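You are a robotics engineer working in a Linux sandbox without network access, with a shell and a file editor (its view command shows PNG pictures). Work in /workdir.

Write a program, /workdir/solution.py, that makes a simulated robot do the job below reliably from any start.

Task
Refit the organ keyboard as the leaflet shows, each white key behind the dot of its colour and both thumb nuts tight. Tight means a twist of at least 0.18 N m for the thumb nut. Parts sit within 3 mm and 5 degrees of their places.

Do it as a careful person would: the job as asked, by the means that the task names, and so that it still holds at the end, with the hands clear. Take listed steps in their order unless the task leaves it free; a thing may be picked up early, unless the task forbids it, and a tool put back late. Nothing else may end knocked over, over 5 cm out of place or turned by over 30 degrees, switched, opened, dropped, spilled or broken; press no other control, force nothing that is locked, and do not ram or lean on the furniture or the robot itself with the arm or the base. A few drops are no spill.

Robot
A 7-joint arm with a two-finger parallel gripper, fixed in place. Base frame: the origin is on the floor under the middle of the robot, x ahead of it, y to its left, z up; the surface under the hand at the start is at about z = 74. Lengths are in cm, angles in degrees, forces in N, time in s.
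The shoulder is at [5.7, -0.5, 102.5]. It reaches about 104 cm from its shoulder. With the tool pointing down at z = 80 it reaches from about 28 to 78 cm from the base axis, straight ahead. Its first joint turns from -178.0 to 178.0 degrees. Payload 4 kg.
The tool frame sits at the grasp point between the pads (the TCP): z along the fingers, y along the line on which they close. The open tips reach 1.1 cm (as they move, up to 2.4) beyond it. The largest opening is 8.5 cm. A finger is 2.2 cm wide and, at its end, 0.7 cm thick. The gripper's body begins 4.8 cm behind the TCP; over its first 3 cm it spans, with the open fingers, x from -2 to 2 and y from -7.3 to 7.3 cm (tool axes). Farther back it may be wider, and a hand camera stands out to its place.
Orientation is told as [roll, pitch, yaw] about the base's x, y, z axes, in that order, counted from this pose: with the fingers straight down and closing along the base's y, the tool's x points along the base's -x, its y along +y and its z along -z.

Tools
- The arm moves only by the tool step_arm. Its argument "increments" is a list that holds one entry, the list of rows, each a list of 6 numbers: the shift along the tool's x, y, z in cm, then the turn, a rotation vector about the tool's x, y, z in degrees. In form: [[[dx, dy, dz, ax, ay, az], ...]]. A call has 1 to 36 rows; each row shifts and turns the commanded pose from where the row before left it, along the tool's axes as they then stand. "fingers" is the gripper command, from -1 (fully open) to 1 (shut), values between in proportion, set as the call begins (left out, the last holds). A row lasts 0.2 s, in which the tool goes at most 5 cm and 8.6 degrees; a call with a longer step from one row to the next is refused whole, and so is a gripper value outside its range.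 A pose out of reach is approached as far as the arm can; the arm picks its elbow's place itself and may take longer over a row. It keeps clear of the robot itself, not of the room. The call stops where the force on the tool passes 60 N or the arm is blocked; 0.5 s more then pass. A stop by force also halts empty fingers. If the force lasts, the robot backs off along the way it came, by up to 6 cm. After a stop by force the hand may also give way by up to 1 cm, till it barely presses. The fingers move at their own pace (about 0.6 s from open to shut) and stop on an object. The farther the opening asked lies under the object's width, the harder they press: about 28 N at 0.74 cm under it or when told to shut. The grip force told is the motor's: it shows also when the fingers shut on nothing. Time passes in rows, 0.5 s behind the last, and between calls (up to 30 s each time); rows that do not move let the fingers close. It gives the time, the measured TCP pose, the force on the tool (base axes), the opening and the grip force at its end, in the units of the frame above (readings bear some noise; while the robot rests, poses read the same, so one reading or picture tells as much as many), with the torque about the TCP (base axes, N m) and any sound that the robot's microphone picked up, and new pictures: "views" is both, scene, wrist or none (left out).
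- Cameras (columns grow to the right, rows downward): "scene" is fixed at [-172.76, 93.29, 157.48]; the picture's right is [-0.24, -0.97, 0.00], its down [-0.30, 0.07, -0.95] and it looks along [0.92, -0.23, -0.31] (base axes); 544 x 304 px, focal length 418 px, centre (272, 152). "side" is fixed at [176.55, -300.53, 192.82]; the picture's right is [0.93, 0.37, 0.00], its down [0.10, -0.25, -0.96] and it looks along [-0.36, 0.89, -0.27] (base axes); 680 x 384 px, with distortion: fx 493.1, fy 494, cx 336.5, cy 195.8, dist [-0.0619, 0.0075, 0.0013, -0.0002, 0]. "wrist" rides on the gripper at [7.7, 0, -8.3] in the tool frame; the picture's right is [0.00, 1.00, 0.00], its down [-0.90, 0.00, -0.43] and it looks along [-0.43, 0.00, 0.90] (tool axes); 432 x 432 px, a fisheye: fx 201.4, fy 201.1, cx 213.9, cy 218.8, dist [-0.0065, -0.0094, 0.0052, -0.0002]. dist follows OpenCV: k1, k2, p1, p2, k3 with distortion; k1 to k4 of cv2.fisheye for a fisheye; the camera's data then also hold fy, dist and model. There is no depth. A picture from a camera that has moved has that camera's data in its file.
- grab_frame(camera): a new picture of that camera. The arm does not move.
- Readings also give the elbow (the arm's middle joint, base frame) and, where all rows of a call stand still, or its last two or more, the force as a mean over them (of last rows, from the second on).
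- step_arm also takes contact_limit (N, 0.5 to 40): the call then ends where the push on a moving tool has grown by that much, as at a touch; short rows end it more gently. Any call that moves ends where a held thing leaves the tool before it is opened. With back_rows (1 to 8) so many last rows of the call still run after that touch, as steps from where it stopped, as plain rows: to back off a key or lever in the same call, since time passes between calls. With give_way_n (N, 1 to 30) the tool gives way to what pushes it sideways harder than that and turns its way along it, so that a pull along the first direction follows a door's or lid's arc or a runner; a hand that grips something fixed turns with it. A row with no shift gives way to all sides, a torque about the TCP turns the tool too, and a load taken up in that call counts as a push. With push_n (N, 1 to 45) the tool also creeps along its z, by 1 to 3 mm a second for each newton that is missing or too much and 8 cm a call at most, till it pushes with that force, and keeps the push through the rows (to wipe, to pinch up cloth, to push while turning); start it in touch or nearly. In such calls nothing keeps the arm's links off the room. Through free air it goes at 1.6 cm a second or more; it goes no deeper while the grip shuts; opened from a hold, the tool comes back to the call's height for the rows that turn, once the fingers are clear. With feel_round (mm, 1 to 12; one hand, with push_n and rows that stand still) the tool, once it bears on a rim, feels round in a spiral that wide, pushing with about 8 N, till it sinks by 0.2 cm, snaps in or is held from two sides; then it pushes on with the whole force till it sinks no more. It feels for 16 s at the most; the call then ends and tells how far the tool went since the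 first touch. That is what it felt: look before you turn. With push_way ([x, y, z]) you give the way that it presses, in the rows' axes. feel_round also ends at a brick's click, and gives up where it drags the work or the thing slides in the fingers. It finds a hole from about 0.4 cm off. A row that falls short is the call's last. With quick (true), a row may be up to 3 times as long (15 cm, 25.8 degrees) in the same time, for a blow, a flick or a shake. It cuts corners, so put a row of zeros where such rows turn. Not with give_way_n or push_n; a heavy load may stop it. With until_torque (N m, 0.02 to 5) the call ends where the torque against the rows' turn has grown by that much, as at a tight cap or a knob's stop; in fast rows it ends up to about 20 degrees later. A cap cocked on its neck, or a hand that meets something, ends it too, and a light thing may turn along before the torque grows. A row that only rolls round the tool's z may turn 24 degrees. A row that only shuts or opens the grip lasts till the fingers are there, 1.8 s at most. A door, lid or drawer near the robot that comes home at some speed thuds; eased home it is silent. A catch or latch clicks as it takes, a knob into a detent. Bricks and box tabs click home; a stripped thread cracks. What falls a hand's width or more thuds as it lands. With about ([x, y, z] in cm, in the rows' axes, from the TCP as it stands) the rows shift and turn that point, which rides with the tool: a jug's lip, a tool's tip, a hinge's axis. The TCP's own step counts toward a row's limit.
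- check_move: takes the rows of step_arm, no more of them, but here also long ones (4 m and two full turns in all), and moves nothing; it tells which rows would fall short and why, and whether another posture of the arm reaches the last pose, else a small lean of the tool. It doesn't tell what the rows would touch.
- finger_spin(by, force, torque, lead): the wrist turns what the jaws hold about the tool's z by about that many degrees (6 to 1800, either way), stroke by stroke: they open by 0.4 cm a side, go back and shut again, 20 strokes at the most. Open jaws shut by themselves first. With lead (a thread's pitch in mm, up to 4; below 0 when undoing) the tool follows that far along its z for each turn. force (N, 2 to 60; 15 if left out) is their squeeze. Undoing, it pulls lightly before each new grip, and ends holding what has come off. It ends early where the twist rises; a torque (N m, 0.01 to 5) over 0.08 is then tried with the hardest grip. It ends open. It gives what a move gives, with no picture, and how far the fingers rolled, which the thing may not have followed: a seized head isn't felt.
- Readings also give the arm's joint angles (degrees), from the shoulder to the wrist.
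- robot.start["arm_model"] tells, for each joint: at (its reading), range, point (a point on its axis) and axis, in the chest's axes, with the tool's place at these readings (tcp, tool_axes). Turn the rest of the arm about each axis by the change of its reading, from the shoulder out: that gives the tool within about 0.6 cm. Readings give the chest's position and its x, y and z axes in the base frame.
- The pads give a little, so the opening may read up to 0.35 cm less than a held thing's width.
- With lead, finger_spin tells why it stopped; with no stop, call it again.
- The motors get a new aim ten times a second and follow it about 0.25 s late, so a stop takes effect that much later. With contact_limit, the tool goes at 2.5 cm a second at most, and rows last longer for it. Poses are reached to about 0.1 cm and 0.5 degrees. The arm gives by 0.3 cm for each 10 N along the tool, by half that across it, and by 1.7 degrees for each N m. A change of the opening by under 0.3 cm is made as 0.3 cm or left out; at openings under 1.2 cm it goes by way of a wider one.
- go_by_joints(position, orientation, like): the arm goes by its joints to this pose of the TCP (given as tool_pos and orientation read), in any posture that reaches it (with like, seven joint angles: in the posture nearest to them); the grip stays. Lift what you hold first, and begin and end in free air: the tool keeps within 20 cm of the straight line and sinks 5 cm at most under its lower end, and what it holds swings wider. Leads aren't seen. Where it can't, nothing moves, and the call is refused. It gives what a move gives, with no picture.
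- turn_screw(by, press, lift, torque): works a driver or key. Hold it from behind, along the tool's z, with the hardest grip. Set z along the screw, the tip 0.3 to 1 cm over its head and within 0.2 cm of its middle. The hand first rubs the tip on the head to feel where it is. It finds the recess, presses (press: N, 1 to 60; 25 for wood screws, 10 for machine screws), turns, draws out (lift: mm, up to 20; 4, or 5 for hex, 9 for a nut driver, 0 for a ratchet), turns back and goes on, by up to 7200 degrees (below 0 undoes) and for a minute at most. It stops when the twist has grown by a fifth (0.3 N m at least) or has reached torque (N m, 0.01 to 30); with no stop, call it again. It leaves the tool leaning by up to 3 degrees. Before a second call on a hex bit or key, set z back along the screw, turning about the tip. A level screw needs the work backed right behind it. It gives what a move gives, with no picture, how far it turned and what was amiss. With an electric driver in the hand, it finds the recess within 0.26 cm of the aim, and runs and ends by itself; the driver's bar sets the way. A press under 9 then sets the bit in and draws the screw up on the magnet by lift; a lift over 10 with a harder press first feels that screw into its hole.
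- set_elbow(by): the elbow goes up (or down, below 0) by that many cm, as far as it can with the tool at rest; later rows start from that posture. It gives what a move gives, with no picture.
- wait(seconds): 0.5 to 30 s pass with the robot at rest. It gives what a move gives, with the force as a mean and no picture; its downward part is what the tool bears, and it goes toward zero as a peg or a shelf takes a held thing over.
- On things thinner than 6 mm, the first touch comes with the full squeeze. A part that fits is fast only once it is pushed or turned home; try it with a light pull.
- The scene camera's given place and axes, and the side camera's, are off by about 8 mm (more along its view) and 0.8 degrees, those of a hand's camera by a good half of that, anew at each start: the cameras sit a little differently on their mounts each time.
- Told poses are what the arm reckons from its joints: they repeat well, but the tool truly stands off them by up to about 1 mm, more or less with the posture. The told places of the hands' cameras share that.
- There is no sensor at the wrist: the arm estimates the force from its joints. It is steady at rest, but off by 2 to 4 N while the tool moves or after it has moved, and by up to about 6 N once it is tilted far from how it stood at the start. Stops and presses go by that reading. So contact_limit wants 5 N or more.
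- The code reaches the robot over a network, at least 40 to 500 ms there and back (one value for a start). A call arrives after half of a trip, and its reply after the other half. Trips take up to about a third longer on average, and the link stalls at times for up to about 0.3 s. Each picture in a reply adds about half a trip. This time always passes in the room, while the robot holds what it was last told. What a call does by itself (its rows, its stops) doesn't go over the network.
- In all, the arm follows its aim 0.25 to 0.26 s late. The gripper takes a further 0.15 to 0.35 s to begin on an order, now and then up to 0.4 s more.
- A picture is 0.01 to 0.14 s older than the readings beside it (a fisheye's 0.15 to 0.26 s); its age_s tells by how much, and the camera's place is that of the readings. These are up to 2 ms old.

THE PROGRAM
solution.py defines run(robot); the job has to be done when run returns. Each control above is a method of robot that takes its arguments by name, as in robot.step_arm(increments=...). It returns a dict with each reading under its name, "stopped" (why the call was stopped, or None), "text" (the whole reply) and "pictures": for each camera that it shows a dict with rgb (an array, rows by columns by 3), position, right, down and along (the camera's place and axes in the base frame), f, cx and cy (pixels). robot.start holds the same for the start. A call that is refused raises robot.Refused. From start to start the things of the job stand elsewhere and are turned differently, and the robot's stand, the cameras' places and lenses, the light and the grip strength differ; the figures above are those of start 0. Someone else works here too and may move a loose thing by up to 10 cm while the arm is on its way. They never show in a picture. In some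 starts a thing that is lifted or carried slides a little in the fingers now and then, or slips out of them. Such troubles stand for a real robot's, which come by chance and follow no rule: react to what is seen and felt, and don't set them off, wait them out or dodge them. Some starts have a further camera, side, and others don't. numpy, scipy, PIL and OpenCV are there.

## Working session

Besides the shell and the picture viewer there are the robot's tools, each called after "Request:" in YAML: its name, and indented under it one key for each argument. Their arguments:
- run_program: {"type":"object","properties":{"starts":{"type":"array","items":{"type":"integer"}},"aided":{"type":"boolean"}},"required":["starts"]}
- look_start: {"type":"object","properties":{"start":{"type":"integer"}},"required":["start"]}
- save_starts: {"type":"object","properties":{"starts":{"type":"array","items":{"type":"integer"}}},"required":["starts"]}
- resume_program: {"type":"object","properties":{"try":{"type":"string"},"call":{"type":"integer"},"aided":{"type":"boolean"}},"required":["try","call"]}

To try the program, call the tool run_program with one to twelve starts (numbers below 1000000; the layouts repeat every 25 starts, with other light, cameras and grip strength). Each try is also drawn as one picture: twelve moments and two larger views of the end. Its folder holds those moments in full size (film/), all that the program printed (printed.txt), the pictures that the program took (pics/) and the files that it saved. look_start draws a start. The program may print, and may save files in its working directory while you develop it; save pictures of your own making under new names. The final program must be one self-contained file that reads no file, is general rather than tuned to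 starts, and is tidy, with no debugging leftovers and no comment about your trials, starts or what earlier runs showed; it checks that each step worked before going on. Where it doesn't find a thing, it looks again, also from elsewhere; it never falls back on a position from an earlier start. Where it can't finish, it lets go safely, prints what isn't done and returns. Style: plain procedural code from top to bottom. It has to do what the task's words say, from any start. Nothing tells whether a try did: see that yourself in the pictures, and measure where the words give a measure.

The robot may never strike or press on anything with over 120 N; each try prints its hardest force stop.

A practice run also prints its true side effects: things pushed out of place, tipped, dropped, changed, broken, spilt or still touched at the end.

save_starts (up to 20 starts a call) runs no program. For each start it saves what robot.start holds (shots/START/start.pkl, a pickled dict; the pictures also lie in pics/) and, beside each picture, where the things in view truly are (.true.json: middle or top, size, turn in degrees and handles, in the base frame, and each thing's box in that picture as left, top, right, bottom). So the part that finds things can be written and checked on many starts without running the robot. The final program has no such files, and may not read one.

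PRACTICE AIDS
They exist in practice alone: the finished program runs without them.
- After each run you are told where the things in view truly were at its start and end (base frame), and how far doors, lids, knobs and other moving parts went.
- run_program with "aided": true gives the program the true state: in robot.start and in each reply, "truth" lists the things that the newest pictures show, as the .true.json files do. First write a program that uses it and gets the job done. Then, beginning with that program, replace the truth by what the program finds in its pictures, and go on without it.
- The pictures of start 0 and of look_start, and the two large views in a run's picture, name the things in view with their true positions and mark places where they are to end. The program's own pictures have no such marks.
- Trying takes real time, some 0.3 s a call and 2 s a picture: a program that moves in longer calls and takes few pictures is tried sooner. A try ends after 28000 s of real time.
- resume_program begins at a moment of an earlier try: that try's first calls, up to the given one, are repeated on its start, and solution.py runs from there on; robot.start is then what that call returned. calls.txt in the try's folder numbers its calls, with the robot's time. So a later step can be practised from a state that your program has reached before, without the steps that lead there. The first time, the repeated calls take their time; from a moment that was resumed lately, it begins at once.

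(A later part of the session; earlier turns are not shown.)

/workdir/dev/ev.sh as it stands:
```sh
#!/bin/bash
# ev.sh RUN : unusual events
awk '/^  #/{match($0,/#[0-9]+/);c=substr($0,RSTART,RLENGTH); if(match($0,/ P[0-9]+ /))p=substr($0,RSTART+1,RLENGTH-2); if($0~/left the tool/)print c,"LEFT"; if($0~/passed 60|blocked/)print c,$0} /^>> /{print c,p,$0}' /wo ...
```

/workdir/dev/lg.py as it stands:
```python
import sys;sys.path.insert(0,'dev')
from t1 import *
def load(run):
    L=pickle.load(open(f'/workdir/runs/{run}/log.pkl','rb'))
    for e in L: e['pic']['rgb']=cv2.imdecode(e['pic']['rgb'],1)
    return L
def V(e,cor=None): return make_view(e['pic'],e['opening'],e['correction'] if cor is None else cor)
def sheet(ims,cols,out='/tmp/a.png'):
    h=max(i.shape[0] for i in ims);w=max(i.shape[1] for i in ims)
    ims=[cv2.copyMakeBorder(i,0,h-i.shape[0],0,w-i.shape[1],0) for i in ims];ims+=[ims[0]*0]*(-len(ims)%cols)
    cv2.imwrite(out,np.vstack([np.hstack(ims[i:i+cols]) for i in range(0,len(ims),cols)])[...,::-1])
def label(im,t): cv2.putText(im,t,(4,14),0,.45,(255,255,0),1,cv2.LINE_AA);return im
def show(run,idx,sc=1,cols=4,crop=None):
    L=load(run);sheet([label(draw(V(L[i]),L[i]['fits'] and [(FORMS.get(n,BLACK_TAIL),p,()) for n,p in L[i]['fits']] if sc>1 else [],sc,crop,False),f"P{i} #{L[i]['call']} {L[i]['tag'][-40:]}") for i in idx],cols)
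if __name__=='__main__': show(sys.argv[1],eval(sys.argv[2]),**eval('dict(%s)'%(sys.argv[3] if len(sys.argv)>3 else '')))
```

Request:
run_program:
  starts: [16,17,21,22,23,24]

```text
start 16: the program ran to its end; ended at 1418 s after 541 calls; force stops 0; side effects: none; picture: runs/027_start16/film.png
truly, at the start (base frame, cm): key bed middle [53.5, -0.9, 77.0], turned -3.0 degrees; red dot key middle [39.6, -28.0, 75.2], turned -95.0 degrees; orange dot key middle [48.6, 13.6, 75.2], turned -93.0 degrees; yellow dot key middle [40.4, -15.3, 75.2], turned -87.0 degrees; green dot key middle [44.2, 35.4, 75.2], turned -84.0 degrees; teal dot key middle [41.2, 21.7, 75.2], turned -89.0 degrees; blue dot key middle [41.9, -33.8, 75.2], turned 90.0 degrees; purple dot key middle [41.2, 27.0, 75.2], turned -87.0 degrees; pink dot key middle [38.7, -22.0, 75.2], turned -95.0 degrees; black key middle [56.4, 28.7, 75.2], turned 5.0 degrees; black key middle [63.2, 27.7, 75.2], turned -22.0 degrees; black key middle [47.1, -43.7, 75.2], turned -104.0 degrees; black key middle [50.2, 42.7, 75.2], turned -113.0 degrees; black key middle [54.6, -20.6, 75.2], turned -176.0 degrees; key rail middle [33.1, 1.0, 74.5], turned -89.0 degrees; thumb nut middle [67.3, -15.2, 74.7], turned -100.0 degrees
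truly, at the end (base frame, cm): key bed middle [53.5, -0.9, 77.0], turned -3.0 degrees; red dot key middle [45.3, 0.3, 77.7], turned -3.0 degrees; orange dot key middle [47.7, 0.2, 77.7], turned -3.0 degrees; yellow dot key middle [50.0, 0.1, 77.7], turned -3.0 degrees; green dot key middle [52.4, -0.1, 77.7], turned -3.0 degrees; teal dot key middle [54.7, -0.2, 77.7], turned -3.0 degrees; blue dot key middle [57.1, -0.3, 77.7], turned -3.0 degrees; purple dot key middle [59.4, -0.4, 77.7], turned -3.0 degrees; pink dot key middle [61.8, -0.5, 77.7], turned -3.0 degrees; black key middle [56.0, 2.1, 77.7], turned -3.0 degrees; black key middle [58.7, 2.0, 77.7], turned -3.0 degrees; black key middle [49.2, 2.5, 77.7], turned -2.0 degrees; black key middle [53.4, 2.2, 77.7], turned -3.0 degrees; black key middle [46.4, 2.6, 77.7], turned -2.0 degrees; key rail middle [53.8, 5.3, 78.3], turned 177.0 degrees; thumb nut middle [42.7, 5.7, 79.5], turned -49.0 degrees
The keyboard is refitted and both thumb nuts are tight.
cpu 27.335557127

start 17: the program ran to its end; ended at 1491 s after 546 calls; force stops 0; side effects: none; picture: runs/027_start17/film.png
truly, at the start (base frame, cm): key bed middle [50.9, 9.0, 77.0], turned -91.0 degrees; red dot key middle [39.8, -16.6, 75.2], turned -91.0 degrees; orange dot key middle [42.7, 27.7, 75.2], turned -94.0 degrees; yellow dot key middle [41.5, -7.5, 75.2], turned -90.0 degrees; green dot key middle [39.5, 42.8, 75.2], turned -93.0 degrees; teal dot key middle [37.1, 33.3, 75.2], turned -85.0 degrees; blue dot key middle [38.2, -23.3, 75.2], turned -91.0 degrees; purple dot key middle [38.5, 38.0, 75.2], turned -89.0 degrees; pink dot key middle [38.0, -12.0, 75.2], turned -94.0 degrees; black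 key middle [55.6, 39.2, 75.2], turned -12.0 degrees; black key middle [66.3, 30.2, 75.2], turned -4.0 degrees; black key middle [46.9, -34.4, 75.2], turned -67.0 degrees; black key middle [54.7, 49.1, 75.2], turned -89.0 degrees; black key middle [55.3, -15.2, 75.2], turned -171.0 degrees; key rail middle [32.5, 11.9, 74.5], turned 73.0 degrees; thumb nut middle [60.8, -11.3, 74.7], turned -79.0 degrees
truly, at the end (base frame, cm): key bed middle [50.9, 9.0, 77.0], turned -91.0 degrees; red dot key middle [51.9, 17.2, 77.7], turned -91.0 degrees; orange dot key middle [51.9, 14.9, 77.7], turned -91.0 degrees; yellow dot key middle [51.8, 12.5, 77.7], turned -91.0 degrees; green dot key middle [51.7, 10.1, 77.7], turned -91.0 degrees; teal dot key middle [51.7, 7.8, 77.7], turned -91.0 degrees; blue dot key middle [51.6, 5.4, 77.7], turned -91.0 degrees; purple dot key middle [51.6, 3.1, 77.7], turned -91.0 degrees; pink dot key middle [51.5, 0.7, 77.7], turned -91.0 degrees; black key middle [54.1, 9.2, 77.7], turned -91.0 degrees; black key middle [54.0, 6.6, 77.7], turned -91.0 degrees; black key middle [54.2, 13.4, 77.7], turned -91.0 degrees; black key middle [53.9, 3.9, 77.7], turned -91.0 degrees; black key middle [54.2, 16.2, 77.7], turned -91.0 degrees; key rail middle [57.0, 8.7, 78.3], turned 89.0 degrees; thumb nut middle [57.3, 19.9, 79.5], turned -132.0 degrees
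The keyboard is refitted and both thumb nuts are tight.
cpu 21.048929645

start 21: the program ran to its end; ended at 1116 s after 440 calls; force stops 0; side effects: none; picture: runs/027_start21/film.png
truly, at the start (base frame, cm): key bed middle [53.0, 3.8, 77.0], turned -85.0 degrees; red dot key middle [46.3, -23.6, 75.2], turned -91.0 degrees; orange dot key middle [41.9, 22.9, 75.2], turned -89.0 degrees; yellow dot key middle [46.5, -12.5, 75.2], turned -90.0 degrees; green dot key middle [50.6, 38.8, 75.2], turned -88.0 degrees; teal dot key middle [45.1, 28.6, 75.2], turned -83.0 degrees; blue dot key middle [49.4, -30.4, 75.2], turned -86.0 degrees; purple dot key middle [46.4, 33.5, 75.2], turned -90.0 degrees; pink dot key middle [46.2, -17.9, 75.2], turned -87.0 degrees; black key middle [60.1, 28.0, 75.2], turned 0.0 degrees; black key middle [70.0, 28.4, 75.2], turned -28.0 degrees; black key middle [60.6, -36.0, 75.2], turned -83.0 degrees; black key middle [40.0, 43.6, 75.2], turned -79.0 degrees; black key middle [60.2, -20.1, 75.2], turned 177.0 degrees; key rail middle [36.4, 5.8, 74.5], turned -93.0 degrees; thumb nut middle [65.5, -15.9, 74.7], turned -104.0 degrees
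truly, at the end (base frame, cm): key bed middle [53.0, 3.8, 77.0], turned -85.0 degrees; red dot key middle [58.8, -20.1, 75.1], turned 179.0 degrees; orange dot key middle [41.9, 22.9, 75.2], turned -89.0 degrees; yellow dot key middle [46.4, -12.5, 75.2], turned -90.0 degrees; green dot key middle [50.6, 38.8, 75.2], turned -88.0 degrees; teal dot key middle [45.1, 28.6, 75.2], turned -83.0 degrees; blue dot key middle [48.7, -30.5, 75.2], turned -86.0 degrees; purple dot key middle [46.4, 33.5, 75.2], turned -90.0 degrees; pink dot key middle [46.1, -17.9, 75.2], turned -86.0 degrees; black key middle [60.6, -36.0, 75.2], turned -83.0 degrees; black key middle [40.0, 43.6, 75.2], turned -79.0 degrees; black key middle [60.7, -20.0, 75.2], turned 179.0 degrees; key rail middle [36.4, 5.8, 74.5], turned -93.0 degrees; thumb nut middle [65.5, -15.9, 74.7], turned -104.0 degrees; thumb nut middle [64.7, -20.7, 74.7], turned 1.0 degrees; leaflet middle [84.8, -5.2, 87.3], turned -71.0 degrees
Stopped: the red part could not be fitted.
Not fitted: red, orange, yellow, green, teal, blue, purple, pink, black, black, black, black, black, rail, nut, nut
cpu 72.344680411

start 22: the program ran to its end; ended at 1508 s after 527 calls; force stops 0; side effects: none; picture: runs/027_start22/film.png
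truly, at the start (base frame, cm): key bed middle [54.6, 0.0, 77.0], turned -77.0 degrees; red dot key middle [38.9, -27.1, 75.2], turned -91.0 degrees; orange dot key middle [39.6, 18.2, 75.2], turned -91.0 degrees; yellow dot key middle [41.9, -18.5, 75.2], turned -88.0 degrees; green dot key middle [46.4, 35.0, 75.2], turned -88.0 degrees; teal dot key middle [37.7, 24.4, 75.2], turned -89.0 degrees; blue dot key middle [40.7, -33.1, 75.2], turned -94.0 degrees; purple dot key middle [40.3, 29.8, 75.2], turned -96.0 degrees; pink dot key middle [42.7, -23.0, 75.2], turned -91.0 degrees; black key middle [54.9, 23.6, 75.2], turned -5.0 degrees; black key middle [63.5, 26.3, 75.2], turned -28.0 degrees; black key middle [36.1, -40.3, 75.2], turned -85.0 degrees; black key middle [53.4, 41.8, 75.2], turned -77.0 degrees; black key middle [60.6, -25.2, 75.2], turned -177.0 degrees; key rail middle [35.6, -1.6, 74.5], turned -106.0 degrees; thumb nut middle [67.8, -20.1, 74.7], turned -80.0 degrees
truly, at the end (base frame, cm): key bed middle [54.7, 0.0, 77.0], turned -77.0 degrees; red dot key middle [53.6, 8.2, 77.7], turned -77.0 degrees; orange dot key middle [54.1, 5.9, 77.7], turned -77.0 degrees; yellow dot key middle [54.7, 3.6, 77.7], turned -77.0 degrees; green dot key middle [55.2, 1.4, 77.7], turned -77.0 degrees; teal dot key middle [55.8, -1.0, 77.7], turned -77.0 degrees; blue dot key middle [56.3, -3.2, 77.7], turned -77.0 degrees; purple dot key middle [56.8, -5.5, 77.7], turned -77.0 degrees; pink dot key middle [57.4, -7.8, 77.7], turned -77.0 degrees; black key middle [56.7, 5.1, 77.7], turned -76.0 degrees; black key middle [57.7, 1.1, 77.7], turned -76.0 degrees; black key middle [58.3, -1.5, 77.7], turned -77.0 degrees; black key middle [56.1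, 7.8, 77.7], turned -77.0 degrees; black key middle [58.9, -4.2, 77.7], turned -77.0 degrees; key rail middle [60.6, 1.5, 78.3], turned 103.0 degrees; thumb nut middle [58.1, 12.2, 79.5], turned -54.0 degrees
The keyboard is refitted and both thumb nuts are tight.
cpu 25.57376054

start 23: the program ran to its end; ended at 1622 s after 537 calls; force stops 0; side effects: none; picture: runs/027_start23/film.png
truly, at the start (base frame, cm): key bed middle [41.8, 34.6, 77.0], turned -139.0 degrees; red dot key middle [53.5, 6.1, 75.2], turned -45.0 degrees; orange dot key middle [23.0, 39.5, 75.2], turned -37.0 degrees; yellow dot key middle [50.3, 19.1, 75.2], turned 144.0 degrees; green dot key middle [14.9, 53.8, 75.2], turned -45.0 degrees; teal dot key middle [18.8, 45.2, 75.2], turned -46.0 degrees; blue dot key middle [65.7, 7.8, 75.2], turned -47.0 degrees; purple dot key middle [16.2, 49.5, 75.2], turned -45.0 degrees; pink dot key middle [53.2, 13.2, 75.2], turned -49.0 degrees; black key middle [27.9, 57.8, 75.2], turned 51.0 degrees; black key middle [31.2, 60.7, 75.2], turned 47.0 degrees; black key middle [70.1, 3.0, 75.2], turned -25.0 degrees; black key middle [14.1, 62.1, 75.2], turned -20.0 degrees; black key middle [64.9, 22.7, 75.2], turned -132.0 degrees; key rail middle [30.6, 22.0, 74.5], turned -44.0 degrees; thumb nut middle [60.0, 32.6, 74.7], turned -37.0 degrees
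truly, at the end (base frame, cm): key bed middle [41.8, 34.5, 77.0], turned -139.0 degrees; red dot key middle [48.6, 39.4, 77.7], turned -139.0 degrees; orange dot key middle [46.8, 37.8, 77.7], turned -139.0 degrees; yellow dot key middle [45.0, 36.3, 77.7], turned -139.0 degrees; green dot key middle [43.2, 34.8, 77.7], turned -139.0 degrees; teal dot key middle [41.5, 33.2, 77.7], turned -139.0 degrees; blue dot key middle [39.7, 31.6, 77.7], turned -139.0 degrees; purple dot key middle [38.0, 30.1, 77.7], turned -139.0 degrees; pink dot key middle [36.2, 28.5, 77.7], turned -138.0 degrees; black key middle [49.4, 37.0, 77.7], turned -139.0 degrees; black key middle [40.1, 28.9, 77.7], turned -139.0 degrees; black key middle [47.3, 35.1, 77.7], turned -138.0 degrees; black key middle [44.2, 32.4, 77.7], turned -139.0 degrees; black key middle [42.1, 30.6, 77.7], turned -138.0 degrees; key rail middle [45.9, 29.9, 78.3], turned 41.0 degrees; thumb nut middle [54.2, 37.2, 79.5], turned -79.0 degrees
The keyboard is refitted and both thumb nuts are tight.
cpu 28.954880981000002

start 24: the program ran to its end; ended at 742 s after 351 calls; force stops 0; side effects: none; picture: runs/027_start24/film.png
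truly, at the start (base frame, cm): key bed middle [48.3, 41.2, 77.0], turned -35.0 degrees; red dot key middle [63.3, 14.9, 75.2], turned -51.0 degrees; orange dot key middle [31.1, 48.8, 75.2], turned -45.0 degrees; yellow dot key middle [56.9, 24.7, 75.2], turned -46.0 degrees; green dot key middle [21.7, 63.2, 75.2], turned -45.0 degrees; teal dot key middle [26.9, 51.8, 75.2], turned -38.0 degrees; blue dot key middle [69.1, 12.2, 75.2], turned -39.0 degrees; purple dot key middle [23.1, 57.2, 75.2], turned -44.0 degrees; pink dot key middle [59.7, 19.7, 75.2], turned -50.0 degrees; black key middle [36.2, 62.0, 75.2], turned 37.0 degrees; black key middle [38.1, 66.6, 75.2], turned 38.0 degrees; black key middle [81.0, 11.0, 75.2], turned -70.0 degrees; black key middle [15.0, 66.3, 75.2], turned -52.0 degrees; black key middle [73.7, 25.8, 75.2], turned -126.0 degrees; key rail middle [53.4, 6.6, 74.5], turned -48.0 degrees; thumb nut middle [70.4, 36.0, 74.7], turned -61.0 degrees
truly, at the end (base frame, cm): key bed middle [48.3, 41.2, 77.0], turned -35.0 degrees; red dot key middle [63.3, 14.9, 75.2], turned -51.0 degrees; orange dot key middle [31.1, 48.8, 75.2], turned -45.0 degrees; yellow dot key middle [56.9, 24.7, 75.2], turned -46.0 degrees; green dot key middle [21.7, 63.2, 75.2], turned -45.0 degrees; teal dot key middle [26.9, 51.8, 75.2], turned -38.0 degrees; blue dot key middle [69.1, 12.2, 75.2], turned -39.0 degrees; purple dot key middle [23.1, 57.2, 75.2], turned -44.0 degrees; pink dot key middle [59.7, 19.7, 75.2], turned -50.0 degrees; black key middle [36.2, 62.0, 75.2], turned 37.0 degrees; black key middle [38.1, 66.6, 75.2], turned 38.0 degrees; black key middle [81.0, 11.0, 75.2], turned -70.0 degrees; black key middle [15.0, 66.3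, 75.2], turned -52.0 degrees; black key middle [73.7, 25.8, 75.2], turned -126.0 degrees; key rail middle [53.4, 6.6, 74.5], turned -48.0 degrees; thumb nut middle [70.4, 36.0, 74.7], turned -61.0 degrees
Stopped: the red part could not be fitted.
Not fitted: red, orange, yellow, green, teal, blue, purple, pink, black, black, black, black, black, rail, nut, nut
cpu 142.26461608399998
```

```bash
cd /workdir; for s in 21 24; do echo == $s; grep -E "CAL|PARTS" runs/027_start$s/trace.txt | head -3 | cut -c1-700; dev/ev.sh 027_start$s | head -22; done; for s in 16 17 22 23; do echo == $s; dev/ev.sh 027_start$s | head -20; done
```

```text
== 21
>> CAL True [ 0.03  0.31  0.17  0.14  0.25 -0.2 ] 74.02907085883659 [ 53.13   3.7   74.03   0.     0.   -85.1 ]
>> PARTS [('black', 60.2, -20.2, 177.0, 0.8), ('rail', 36.4, 5.6, 176.4, 0.8), ('black', 60.3, 27.9, -0.3, 0.7), ('black', 60.6, -36.1, -83.3, 0.7), ('teal', 45.2, 28.5, -82.7, 0.7), ('black', 40.1, 43.6, -78.6, 0.7), ('green', 50.8, 38.7, -88.5, 0.7), ('purple', 46.6, 33.3, -90.1, 0.7), ('red', 46.2, -23.7, -91.2, 0.7), ('blue', 49.4, -30.4, -86.4, 0.7), ('black', 70.2, 28.2, -28.3, 0.7), ('orange', 42.0, 22.8, -89.1, 0.6), ('yellow', 46.4, -12.6, -90.1, 0.6), ('nut', 65.5, -16.0, 0.2, 0.6), ('pink', 46.2, -18.1, -86.8, 0.6), ('nut', 64.7, -20.8, -0.5, 0.5)]
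#54 LEFT
#54 P16 LOWER red False
#62 P19 STRAY red ('red facing right', ([48.88, -9.11, 76.74]), (-93.4), 'tilt 1 share 0.96')
#62 P19 GRIP red facing right [0. 0. 0.] 1.5
#84 P22 PUT
#92 P25 STRAY red ('red facing right', ([ 55.4 , -20.73, 75.55]), (6.6), 'tilt 13 share 0.79')
#92 P25 GRIP red facing right [0. 0. 0.] 1.5
#112 P28 PUT
#126 P31 STRAY red ('red facing right', ([ 58.07, -22.11, 73.69]), (8.5), 'tilt 13 share 0.80')
#126 P31 GRIP red facing right [0. 0. 0.6] 0.7
#138 P32 PICK red facing right False
#152 P35 STRAY red ('red facing right', ([ 57.57, -22.25, 73.67]), (8.7), 'tilt 13 share 0.78')
#152 P35 GRIP red facing right [0. 0. 0.3] 0.7
#172 P38 PUT
#180 P41 STRAY red ('red facing right', ([ 55.54, -20.71, 75.55]), (6.7), 'tilt 12 share 0.80')
#180 P41 GRIP red facing right [0. 0. 0.] 1.5
#199 P44 PUT
#207 P47 STRAY red ('red facing right', ([ 55.49, -20.72, 75.51]), (7.4), 'tilt 12 share 0.82')
#207 P47 GRIP red facing right [0. 0. 0.] 1.5
#226 P50 PUT
#234 P53 STRAY red ('red facing right', ([ 55.57, -20.42, 75.23]), (7.8), 'tilt 14 share 0.82')
#234 P53 GRIP red facing right [0. 0. 0.] 1.5
== 24
>> CAL True [  1.18   7.53 -18.05  -0.72  -1.25   4.28] 92.59193505670268 [ 48.68  41.55  92.59   0.     0.   -39.27]
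>> PARTS [('rail', 55.1, 6.9, 37.8, 0.8), ('black', 38.4, 62.6, 32.3, 0.7), ('orange', 32.2, 49.9, -49.6, 0.7), ('teal', 28.3, 53.3, -43.0, 0.7), ('black', 81.5, 9.2, -74.6, 0.7), ('black', 75.4, 24.6, -130.1, 0.7), ('blue', 71.0, 11.2, -43.9, 0.7), ('red', 65.6, 14.2, -56.2, 0.7), ('purple', 25.0, 58.9, -49.0, 0.7), ('yellow', 58.6, 24.7, -50.5, 0.7), ('pink', 60.8, 19.6, -54.4, 0.5), ('nut', 75.3, 31.8, -0.3, 0.5), ('nut', 71.6, 34.8, -0.7, 0.5)]
>> PARTS [('black', 39.8, 66.6, 33.6, 0.7), ('black', 37.5, 62.2, 32.2, 0.6), ('teal', 27.7, 53.1, -43.2, 0.6), ('orange', 31.6, 49.7, -49.7, 0.6), ('blue', 66.4, 10.2, -44.0, 0.6), ('red', 60.6, 13.2, -55.5, 0.5), ('black', 77.9, 7.8, -74.7, 0.5), ('black', 72.3, 22.7, 50.0, 0.5), ('purple', 24.1, 58.4, -49.0, 0.5)]
#37 P12 PICK red False
#47 P15 STRAY red None
#65 P20 PICK red False
#72 P23 STRAY red ('red overturned', ([52.5 , 4.12, 94.85]), (-146.3), 'tilt 17 share 0.76')
#72 P23 GRIP red overturned [0. 0. 0.] 1.5
#74 P23 PICK red overturned False
#81 P26 STRAY red ('red facing left', ([54.96, 21.95, 94.19]), (128.4), 'tilt 10 share 0.75')
#81 P26 GRIP red facing left [0. 0. 0.] 1.5
#83 P26 PICK red facing left False
#90 P29 STRAY red None
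#109 P37 STRAY red None
#116 P40 STRAY red ('red facing right', ([51.92, 61.78, 97.97]), (30.1), 'tilt 44 share 0.57')
#116 P40 GRIP red facing right [0. 0. 0.] 1.5
#118 P40 PICK red facing right False
#128 P43 STRAY red None
#147 P49 PICK red False
#154 P52 STRAY red ('red facing right', ([50.44, 9.01, 92.74]), (-141.9), 'tilt 17 share 0.80')
#154 P52 GRIP red facing right [0. 0. 0.] 1.5
#161 P53 NOT THERE red facing right share 0.38
#161 P53 PICK red facing right False
#169 P56 STRAY red None
#184 P61 PICK red False
== 16
#132 LEFT
#132 P36 LOWER green False
#140 P39 STRAY green ('green', ([42.92, 35.5 , 73.9 ]), (145.1), 'tilt 0 share 0.93')
   -> green
#497 P118 PUT
   -> nut
== 17
#393 P90 PUT
   -> black
== 22
#47 P16 NOT THERE red share 0.05
#47 P16 PICK red False
#55 P19 STRAY red ('red', ([ 47.13, -28.98, 73.87]), (-90.6), 'tilt 0 share 0.92')
   -> red
== 23
#44 P15 NOT THERE red share 0.06
#44 P15 PICK red False
#52 P18 STRAY red ('red', ([58.99, 9.92, 73.9 ]), (-45.2), 'tilt 1 share 0.90')
   -> red
#131 P36 GRIP green [0. 0. 0.] 0.7
   -> green
#349 P86 GRIP black [ 0. -1. 0.] 1.5
   -> black
#383 P93 NOT THERE black share 0.28
#383 P93 PICK black False
#397 P96 STRAY black ('black', ([31.31, 60.69, 73.88]), (47.1), 'tilt 1 share 0.83')
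   -> black
```

```bash
cd /workdir && awk '/#1 /,/#36 /' runs/027_start24/trace.txt | cut -c1-230 | grep -v PARTS; awk '/#63 /,/#93 /' runs/027_start21/trace.txt | cut -c1-200
```

```text
  #1 t=2 survey/find_bed/sweep/set_fingers p=[ 45.88  -1.98 106.37] pol=[  -3.   40. -177.   -0.    0.] w=8.53 F=[-0.1  0.1 -0.1] j3,7=79,137  
  #2 t=5 survey/find_bed/sweep/travel/swing p=[ 50.86   4.91 106.39] pol=[ 6. 45. 90.  0.  0.] w=8.53 F=[ 1.  -2.1  1.4] j3,7=108,64  
  #3 t=7 survey/find_bed/sweep/travel/swing p=[50.7   4.82 97.95] pol=[ 6. 45. 90.  0.  0.] w=8.53 F=[ 0.6 -1.4  1.4] j3,7=112,60  
  #4 t=8 survey/find_bed/sweep/look P1 p=[50.61  4.75 98.04] pol=[ 6. 45. 90. -0. -0.] w=8.53 F=[ 0.6 -1.5  1.3] j3,7=112,60  
  #5 t=11 survey/find_bed/sweep/travel/swing p=[47.12 18.44 98.04] pol=[24. 45. 90. -0. -0.] w=8.53 F=[ 1.4 -0.4 -0.6] j3,7=110,59  
  #6 t=12 survey/find_bed/sweep/look P2 p=[47.1  18.41 97.99] pol=[24. 45. 90. -0. -0.] w=8.53 F=[ 1.5 -0.3 -0.4] j3,7=110,59  
  #7 t=14 survey/find_bed/sweep/travel/swing p=[39.35 30.15 98.06] pol=[42. 45. 90. -0. -0.] w=8.53 F=[ 0.3 -0.2  0.2] j3,7=94,48  
  #8 t=16 survey/find_bed/sweep/look P3 p=[39.38 30.17 98.07] pol=[42. 45. 90.  0. -0.] w=8.53 F=[ 0.4 -0.5  0.2] j3,7=94,48  
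  #9 t=17 survey/find_bed/sweep/travel/swing p=[39.38 30.17 98.07] pol=[42. 45. 90.  0. -0.] w=8.53 F=[ 0.5 -0.5  0.2] j3,7=94,48  
  #10 t=18 survey/find_bed/sweep/look P4 p=[39.38 30.17 98.06] pol=[42. 45. 90.  0. -0.] w=8.53 F=[ 0.3 -0.5  0.2] j3,7=94,48  
  #11 t=22 survey/find_bed/sweep/travel/swing p=[50.09 -9.2  98.08] pol=[-12.  45.  90.   0.   0.] w=8.53 F=[ 0.5 -0.1  0.9] j3,7=94,47  
  #12 t=23 survey/find_bed/sweep/look P5 p=[49.98 -9.33 98.08] pol=[-12.  45.  90.  -0.   0.] w=8.53 F=[-0.3 -0.2  0. ] j3,7=94,47  
  #13 t=28 survey/calibrate/travel/swing p=[48.37 28.88 98.13] pol=[ 34.  51. 121.   0.  -0.] w=8.53 F=[-1.1  0.4 -0.3] j3,7=90,79  
  #14 t=30 survey/calibrate/look P6 p=[48.34 28.95 98.16] pol=[ 34.  51. 121.   0.  -0.] w=8.53 F=[-1.1  0.3 -0.3] j3,7=90,79  
  #15 t=31 survey/calibrate/travel/swing p=[48.34 28.95 98.15] pol=[ 34.  51. 121.   0.  -0.] w=8.53 F=[-1.2  0.4 -0.3] j3,7=90,79  
  #16 t=32 survey/calibrate/look P7 p=[48.34 28.95 98.14] pol=[ 34.  51. 121.   0.  -0.] w=8.53 F=[-1.   0.3 -0.2] j3,7=90,79  
  #17 t=33 survey/calibrate/travel/swing p=[48.44 29.06 98.19] pol=[ 34.  51. 121.   0.  -0.] w=8.53 F=[0.6 0.4 0.3] j3,7=89,78  
  #18 t=34 survey/calibrate/look P8 p=[48.55 29.06 98.2 ] pol=[ 34.  52. 121.   0.  -0.] w=8.53 F=[ 0.9 -0.3  0.2] j3,7=89,78  
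  #19 t=36 survey/calibrate/travel/swing p=[48.7  29.18 98.33] pol=[ 34.  52. 118.   1.  -1.] w=8.53 F=[ 0.5 -0.7 -0.9] j3,7=90,77  
  #20 t=37 survey/calibrate/look P9 p=[48.72 29.19 98.31] pol=[ 34.  52. 118.   1.  -1.] w=8.53 F=[ 0.5 -0.8 -0.9] j3,7=90,77  
  #21 t=39 survey/calibrate/travel/swing p=[48.79 29.02 98.32] pol=[ 34.  52. 119.   1.  -1.] w=8.53 F=[1.1 0.1 0.1] j3,7=90,77  
  #22 t=41 survey/calibrate/travel/swing p=[49.23 29.21 98.46] pol=[ 34.  52. 104.   1.  -1.] w=8.53 F=[ 0.7 -0.2  0. ] j3,7=91,64  
  #23 t=42 survey/calibrate/look P10 p=[49.21 29.23 98.46] pol=[ 34.  52. 104.   1.  -1.] w=8.53 F=[ 0.8 -0.1  0. ] j3,7=91,64  
  #24 t=44 survey/calibrate/travel/swing p=[49.25 29.01 98.46] pol=[ 34.  52. 104.   1.  -1.] w=8.53 F=[0.7 0.  1.1] j3,7=94,65  
  #25 t=45 survey/calibrate/travel/swing p=[49.39 29.   98.46] pol=[ 34.  52. 104.   1.  -1.] w=8.53 F=[ 0.5 -0.6  0.6] j3,7=94,65  
  #26 t=46 survey/calibrate/look P11 p=[49.39 28.99 98.5 ] pol=[ 34.  52. 104.   1.  -1.] w=8.53 F=[ 0.5 -0.6  0.7] j3,7=94,65  
  #27 t=48 survey/calibrate/touch_bed/set_fingers p=[49.39 28.99 98.5 ] pol=[ 34.  52. 104.   1.  -1.] w=0.00 F=[ 0.4 -0.7  0.6] j3,7=94,65  
  #28 t=50 survey/calibrate/touch_bed/travel/swing p=[49.5  28.8  98.59] pol=[ 34.  52. 104.   0.  -1.] w=0.00 F=[ 1.2 -0.6  0. ] j3,7=95,65  
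  #29 t=51 survey/calibrate/touch_bed/travel/swing p=[49.49 28.82 98.6 ] pol=[ 34.  52. 104.   0.  -1.] w=0.00 F=[ 1.  -0.8 -0.6] j3,7=95,65  
  #30 t=52 survey/calibrate/touch_bed/move p=[49.46 29.09 98.07] pol=[ 34.  52. 104.   1.  -1.] w=0.00 F=[ 0.  -1.4 -0.3] j3,7=90,63  
  #31 t=57 survey/calibrate/touch_bed/move p=[49.81 29.61 96.47] pol=[ 34.  53. 103.   1.  -2.] w=0.00 F=[-0.2  0.6  0.3] j3,7=87,60  
  #32 t=58 survey/calibrate/touch_bed/look P12 p=[49.81 29.61 96.44] pol=[ 34.  53. 103.   1.  -2.] w=0.00 F=[0.  0.6 0.3] j3,7=87,60  
  #33 t=59 survey/calibrate/touch_bed/move p=[49.86 29.85 96.21] pol=[ 34.  53. 103.   1.  -2.] w=0.00 F=[0.1 0.  0.1] j3,7=94,64  
  #34 t=62 survey/calibrate/touch_bed/set_fingers p=[49.88 29.83 96.25] pol=[ 34.  53. 103.   1.  -2.] w=8.48 F=[ 0.   0.2 -0.3] j3,7=94,64  
>> CAL True [  1.18   7.53 -18.05  -0.72  -1.25   4.28] 92.59193505670268 [ 48.68  41.55  92.59   0.     0.   -39.27]
>> GRIP red [0. 0. 0.] 1.5
  #35 t=70 do_stage/install/pick_up/grasp/set_fingers p=[49.87 29.83 96.25] pol=[ 34.  53. 103.   1.  -2.] w=2.81 F=[ 0.   0.  -0.4] j3,7=94,64  
  #36 t=72 do_stage/install/pick_up/grasp/travel/swing p=[49.89 29.75 98.46] pol=[ 34.  53. 103.   1.  -2.] w=2.81 F=[ 1.  -0.6 -0.3] j3,7=91,64  
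  #63 t=163 do_stage/install/pick_up/grasp/set_fingers p=[49.74 -4.61 88.97] pol=[ -6.  44. 100.   0.  -0.] w=2.72 F=[-1.  -0.7 -0.8] j3,7=-48,71  
  #64 t=167 do_stage/install/pick_up/grasp/travel/swing p=[48.17 -8.45 88.99] pol=[ -11.   43. -172.    0.    0.] w=2.72 F=[ 0.6  0.4 -1. ] j3,7=-70,144  
  #65 t=169 do_stage/install/pick_up/grasp/travel/swing p=[48.34 -8.48 89.  ] pol=[ -11.   43. -172.    1.    0.] w=2.72 F=[-1.3  0.8 -1. ] j3,7=-70,145  
  #66 t=170 do_stage/install/pick_up/grasp/travel/swing p=[48.31 -8.52 87.35] pol=[ -11.   43. -172.    2.    0.] w=2.72 F=[-0.2 -1.7  1.6] j3,7=-69,144  
  #67 t=173 do_stage/install/pick_up/grasp/straighten_arm p=[48.3  -8.51 87.36] pol=[ -11.   43. -172.    2.    0.] w=2.72 F=[-1.  -1.7 -2. ] j3,7=-33,170  
  #68 t=176 do_stage/install/pick_up/grasp/move p=[48.37 -8.57 83.14] pol=[ -11.   43. -172.    2.    0.] w=2.72 F=[ 0.4  0.  -0.3] j3,7=-36,163  
  #69 t=177 do_stage/install/pick_up/grasp/close_look/look P20 p=[48.43 -8.67 83.14] pol=[ -12.   43. -172.    1.    0.] w=2.72 F=[ 0.4  0.  -0.2] j3,7=-36,163  
  #70 t=179 do_stage/install/pick_up/grasp/move p=[48.23 -8.51 82.31] pol=[ -11.   43. -172.    2.   -0.] w=2.72 F=[ 0.  -0.4  0.4] j3,7=-36,162  
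  #71 t=182 do_stage/install/pick_up/grasp/move p=[48.3  -8.45 80.29] pol=[ -11.   43. -172.    1.    0.] w=2.72 F=[-0.6  0.9 -0.2] j3,7=-34,160  
  #72 t=184 do_stage/install/pick_up/grasp/set_fingers p=[48.31 -8.45 80.33] pol=[ -11.   43. -173.    1.    0.] w=1.20 F=[0.9 1.7 0.7] j3,7=-34,160  
  #73 t=186 do_stage/install/pick_up/grasp/move p=[48.4  -8.45 83.35] pol=[ -11.   43. -173.    1.    0.] w=1.20 F=[-0.4 -1.1 -3.9] j3,7=-37,162  
  #74 t=187 do_stage/install/pick_up/look P21 p=[48.35 -8.44 83.32] pol=[ -11.   43. -173.    2.    0.] w=1.20 F=[-0.9 -1.4 -3.8] j3,7=-37,162  
>> held red facing right [0.03 0.01 0.01 0.08 0.02 0.43] False share 0.96
>> PICK red facing right True
  #75 t=189 do_stage/install/put_down/travel/swing p=[48.33 -8.42 84.64] pol=[ -11.   43. -173.    2.    0.] w=1.20 F=[-0.5  1.1 -3.7] j3,7=-38,163  
  #76 t=191 do_stage/install/put_down/travel/swing p=[48.33 -8.47 84.6 ] pol=[ -11.   43. -173.    0.    0.] w=1.20 F=[ 0.2  0.1 -1.9] j3,7=-37,161  
  #77 t=194 do_stage/install/put_down/travel/swing p=[ 55.28 -21.43  81.08] pol=[-24.  54. 165.  -0.  -0.] w=1.20 F=[-0.8  0.8  0.1] j3,7=-26,146  
  #78 t=201 do_stage/install/put_down/travel/swing p=[ 55.27 -21.19  82.64] pol=[-23.  54. -59.   0.   0.] w=1.20 F=[ 0.3 -1.6 -1.4] j3,7=34,-37  
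  #79 t=203 do_stage/install/put_down/travel/swing p=[ 55.28 -21.42  81.06] pol=[-23.  54. -60.  -0.  -0.] w=1.20 F=[-1.   0.9 -0.3] j3,7=33,-37  
  #80 t=204 do_stage/install/put_down/look P22 p=[ 55.38 -21.49  81.13] pol=[-24.  54. -60.  -0.  -0.] w=1.20 F=[-1.   0.9 -0.3] j3,7=33,-37  
>> held red facing right [0.03 0.01 0.01 0.08 0.02 0.43] False share 0.96
  #81 t=207 do_stage/install/put_down/lay_down/move p=[ 55.26 -21.36  79.14] pol=[-23.  54. -60.  -0.  -0.] w=1.20 F=[-0.8 -2.2 -0.1] j3,7=32,-36 stopped in row 5: the force on the tool changed by as 
  #82 t=209 do_stage/install/put_down/lay_down/move p=[ 55.27 -21.37  79.11] pol=[-23.  54. -60.   0.   0.] w=1.20 F=[-1.4 -0.3 -1.5] j3,7=32,-36 stopped in row 5: the force on the tool changed by as 
  #83 t=211 do_stage/install/put_down/lay_down/set_fingers p=[ 55.28 -21.37  79.11] pol=[-23.  54. -60.   0.   0.] w=2.36 F=[-1.3 -0.2 -1.9] j3,7=32,-36  
  #84 t=213 do_stage/install/put_down/move p=[ 55.33 -21.33  83.11] pol=[-23.  54. -60.   0.  -0.] w=2.36 F=[-0.8  1.1 -2.5] j3,7=33,-37  
>> PUT
  #85 t=216 do_stage/install/whereabouts/find_stray/set_fingers p=[ 55.3  -21.33  83.14] pol=[-23.  54. -60.   0.   0.] w=8.52 F=[-0.7  1.4 -1.6] j3,7=33,-37  
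  #86 t=218 do_stage/install/whereabouts/find_stray/travel/swing p=[ 55.26 -21.39  89.04] pol=[-23.  54. -60.   0.  -0.] w=8.52 F=[-0.7 -1.  -2.9] j3,7=35,-40  
  #87 t=221 do_stage/install/whereabouts/find_stray/travel/swing p=[ 55.61 -20.69  88.95] pol=[ -23.   54. -140.   -0.    0.] w=8.52 F=[-1.  -0.7 -0.1] j3,7=55,-110  
  #88 t=223 do_stage/install/whereabouts/find_stray/look P23 p=[ 55.67 -20.64  88.95] pol=[ -23.   54. -140.   -0.    0.] w=8.52 F=[-1.  -0.8 -0.2] j3,7=55,-110  
  #89 t=228 do_stage/install/whereabouts/find_stray/travel/swing p=[ 55.63 -20.63  89.04] pol=[-23.  54. -20.  -0.  -0.] w=8.52 F=[-0.2 -1.6 -0.9] j3,7=26,-6  
  #90 t=229 do_stage/install/whereabouts/find_stray/look P24 p=[ 55.71 -20.71  89.  ] pol=[-23.  54. -20.  -0.  -0.] w=8.52 F=[-0.2 -1.5 -0.9] j3,7=26,-6  
  #91 t=234 do_stage/install/whereabouts/find_stray/travel/swing p=[ 55.63 -20.62  89.05] pol=[-23.  54. 100.   0.   0.] w=8.52 F=[ 0.4 -1.4 -1.4] j3,7=-6,97  
  #92 t=235 do_stage/install/whereabouts/find_stray/look P25 p=[ 55.72 -20.71  89.05] pol=[-23.  54. 100.   0.   0.] w=8.52 F=[ 0.3 -1.4 -1.3] j3,7=-6,97  
>> STRAY red near [ 55.87 -20.67  75.54] ('red facing right', array([ 55.4 , -20.73,  75.55]), np.float64(6.6), 'tilt 13 share 0.79')
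>> GRIP red facing right [0. 0. 0.] 1.5
  #93 t=241 do_stage/install/pick_up/grasp/set_fingers p=[ 55.72 -20.72  89.05] pol=[-23.  54. 100.   0.   0.] w=2.68 F=[ 0.2 -1.5 -1.4] j3,7=-6,97  
```

```bash
cd /workdir && python3 dev/lg.py 027_start21 "[17,18,19,21,22,23,24,25]" "sc=1,cols=4"
```

```text
(no output)
```

View /tmp/a.png

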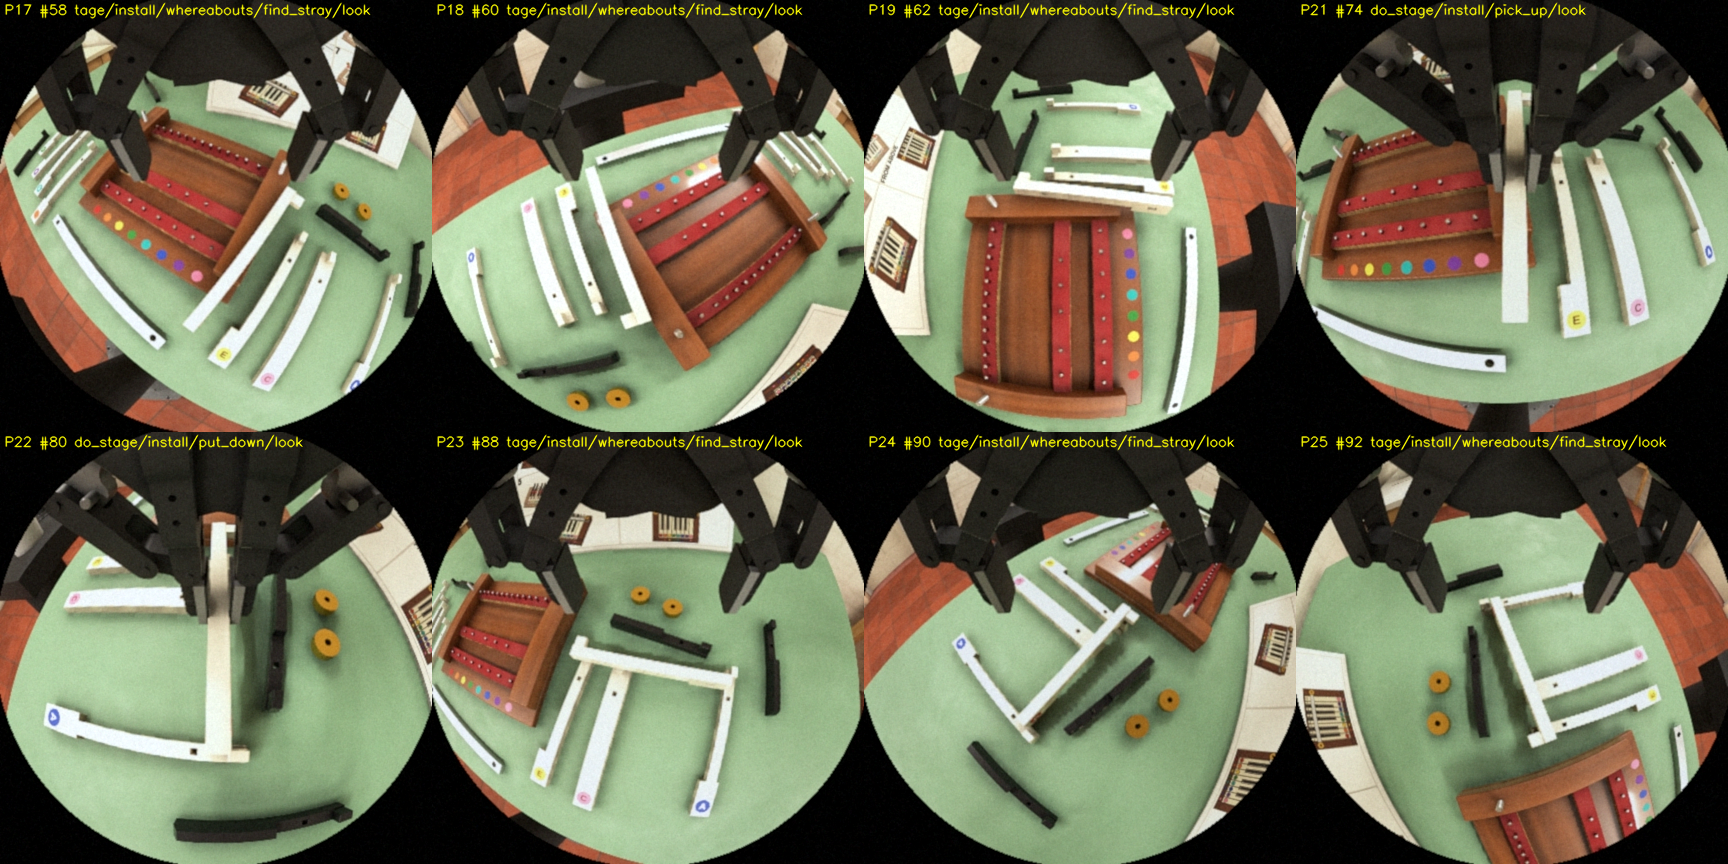

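```bash
cd /workdir
python3 - <<'E'
import pickle,glob,numpy as np
for n in list(range(27))+[50]:
    s=pickle.load(open(f'shots/{n}/start.pkl','rb'));print(n,s['tool_pos'],s['orientation'],s['joint angles'],s['elbow'])
m=s['arm_model'];print(m if len(str(m))<1500 else str(m)[:1500])
E
head -12 runs/027_start24/calls.txt | cut -c1-200; grep -n "go_by_joints\|check_move" dev/x*.py | head
```

```text
0 [49.76, 5.5, 108.17] [0.0, 0.0, 0.0] [-29.3, 28.3, -60.8, 77.1, 24.5, 88.3, 150.9] [22.6, -10.29, 139.8]
1 [29.26, 35.48, 100.47] [0.0, 0.0, 0.0] [56.0, 18.0, -0.8, 92.6, 0.3, 69.4, 123.2] [13.71, 10.51, 142.49]
2 [37.55, 32.72, 106.84] [0.1, 0.0, 0.0] [46.0, 19.8, 0.3, 78.0, -0.1, 82.1, 134.3] [16.29, 9.91, 142.1]
3 [5.69, 45.78, 99.81] [0.0, 0.0, 0.0] [89.9, 22.6, -0.4, 87.0, 0.2, 70.3, 89.6] [6.6, 16.19, 141.3]
4 [22.01, 40.35, 99.3] [0.0, -0.1, 0.0] [63.8, 20.0, -6.2, 92.1, 2.4, 67.9, 109.5] [12.79, 12.61, 142.0]
5 [49.7, -2.93, 105.56] [0.0, -0.1, -0.1] [-46.6, 47.9, -94.5, 81.6, 48.5, 98.9, 139.8] [26.31, -23.18, 131.19]
6 [52.55, 6.43, 103.24] [-0.1, 0.1, 0.0] [-28.0, 37.2, -66.3, 78.5, 33.8, 85.6, 143.7] [27.59, -12.52, 136.4]
7 [11.8, 45.62, 103.59] [0.0, 0.0, 0.0] [81.0, 21.5, -2.3, 81.6, 0.9, 76.9, 96.6] [8.9, 15.11, 141.6]
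8 [12.62, 41.11, 101.67] [0.0, 0.0, 0.1] [79.2, 16.5, -1.9, 92.5, 0.6, 71.0, 98.9] [8.8, 11.59, 142.82]
9 [42.51, 28.79, 108.18] [0.1, 0.1, 0.0] [32.2, 21.6, -9.1, 73.3, 3.3, 85.4, 139.1] [19.3, 7.7, 141.61]
10 [28.99, 35.7, 108.61] [0.0, 0.0, 0.0] [56.3, 15.5, -1.1, 80.8, 0.3, 83.7, 122.7] [12.71, 8.99, 143.01]
11 [43.32, 28.55, 98.64] [0.0, 0.0, 0.1] [29.1, 25.4, -12.3, 85.7, 5.6, 69.5, 137.9] [21.91, 8.2, 140.49]
12 [25.58, 38.19, 100.02] [0.0, 0.0, 0.0] [62.4, 18.9, -0.3, 92.3, 0.1, 68.9, 117.3] [12.8, 11.79, 142.29]
13 [17.61, 33.18, 109.25] [-0.1, 0.1, 0.0] [70.1, 5.5, -0.4, 92.1, 0.0, 82.5, 109.5] [7.91, 3.59, 144.39]
14 [46.11, 28.78, 104.27] [0.1, -0.1, 0.0] [28.8, 26.4, -11.0, 73.3, 4.9, 80.6, 140.5] [22.61, 8.51, 140.2]
15 [35.37, -29.83, 101.32] [0.1, -0.1, 0.0] [-45.1, 16.8, 0.9, 92.7, -0.4, 70.5, -133.9] [14.2, -8.99, 142.69]
16 [41.95, -30.98, 102.29] [0.0, 0.0, 0.0] [-33.7, 23.8, 11.1, 80.7, -4.6, 76.0, -135.1] [19.91, -9.91, 140.91]
17 [40.11, -22.47, 109.44] [0.0, 0.0, 0.0] [-10.5, 13.7, 30.6, 83.2, -7.0, 84.9, -139.1] [15.99, -2.51, 143.3]
18 [18.59, 42.04, 102.15] [0.0, 0.0, 0.0] [73.2, 19.2, 0.0, 87.7, 0.0, 73.1, 106.8] [10.51, 13.09, 142.21]
19 [29.27, 35.43, 102.48] [0.0, 0.0, 0.0] [55.7, 17.1, -1.0, 90.0, 0.3, 72.9, 123.2] [13.4, 9.9, 142.69]
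20 [42.48, 17.59, 105.56] [0.0, 0.0, 0.1] [-0.3, 16.7, -34.7, 88.2, 9.6, 78.1, 144.8] [17.68, -0.72, 142.91]
21 [52.12, -15.32, 100.83] [-0.1, 0.1, -0.1] [6.8, 29.1, 41.2, 81.0, -19.0, 77.0, -145.1] [26.8, 1.79, 139.0]
22 [45.04, 9.23, 109.1] [0.0, 0.0, 0.0] [-31.5, 24.4, -68.1, 82.8, 22.5, 87.8, 144.4] [19.87, -9.6, 140.99]
23 [24.0, 39.19, 108.6] [0.0, 0.0, 0.0] [68.3, 16.3, 4.3, 79.8, -1.3, 84.0, 116.0] [10.89, 10.81, 142.89]
24 [45.95, -2.01, 106.43] [0.0, -0.1, -0.1] [124.4, -44.6, 79.0, 90.4, 44.1, 97.4, 137.4] [23.31, -23.39, 132.89]
25 [37.59, 29.46, 101.19] [0.0, 0.0, 0.0] [36.8, 19.0, -8.2, 90.0, 2.8, 71.1, 134.5] [17.22, 7.7, 142.32]
26 [13.58, 43.89, 101.8] [0.1, -0.2, 0.0] [77.7, 20.2, -3.4, 86.9, 1.4, 72.8, 98.7] [9.6, 14.0, 142.0]
50 [32.57, 35.98, 99.7] [0.0, 0.0, 0.0] [49.1, 21.6, -6.2, 89.0, 2.5, 69.5, 124.2] [16.49, 11.3, 141.6]
{'at': [49.07, 21.59, -6.24, 89.04, 2.5, 69.49, 124.25], 'range': [[-175.0, 175.0], [-126.0, 126.0], [-175.0, 175.0], [2.0, 145.0], [-175.0, 175.0], [-117.0, 117.0], [-175.0, 175.0]], 'point': [[6.0, 0.0, -12.84], [6.41, -0.35, 0.0], [11.96, 5.08, 19.56], [16.51, 11.29, 39.15], [26.98, 27.79, 31.88], [32.55, 36.0, 28.17], [32.55, 36.01, 11.42]], 'axis': [[0.0, 0.0, 1.0], [-0.7555, 0.6552, 0.0], [-0.2411, -0.278, -0.9299], [-0.8172, 0.575, 0.04], [-0.5275, -0.7741, 0.3502], [-0.8266, 0.5628, -0.0009], [-0.0009, 0.0003, 1.0]], 'slides': [False, False, False, False, False, False, False], 'tcp': [32.57, 36.0, -2.78], 'tool_axes': [[-1.0, 0.0001, -0.0009], [0.0001, 1.0, -0.0003], [0.0009, -0.0003, -1.0]]}
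1 1.5 s step_arm
2 5.3 s step_arm
3 7.3 s step_arm
4 8.4 s step_arm
5 10.9 s step_arm
6 12.1 s step_arm
7 14.5 s step_arm
8 15.7 s step_arm
9 16.9 s step_arm
10 18.1 s step_arm
11 21.9 s step_arm
12 23.1 s step_arm
dev/x12.py:11:            rep = robot.check_move(increments=[[untwist(inverse(a) @ b).tolist() for a, b in zip([arm['pose']] + path, path)]])
```

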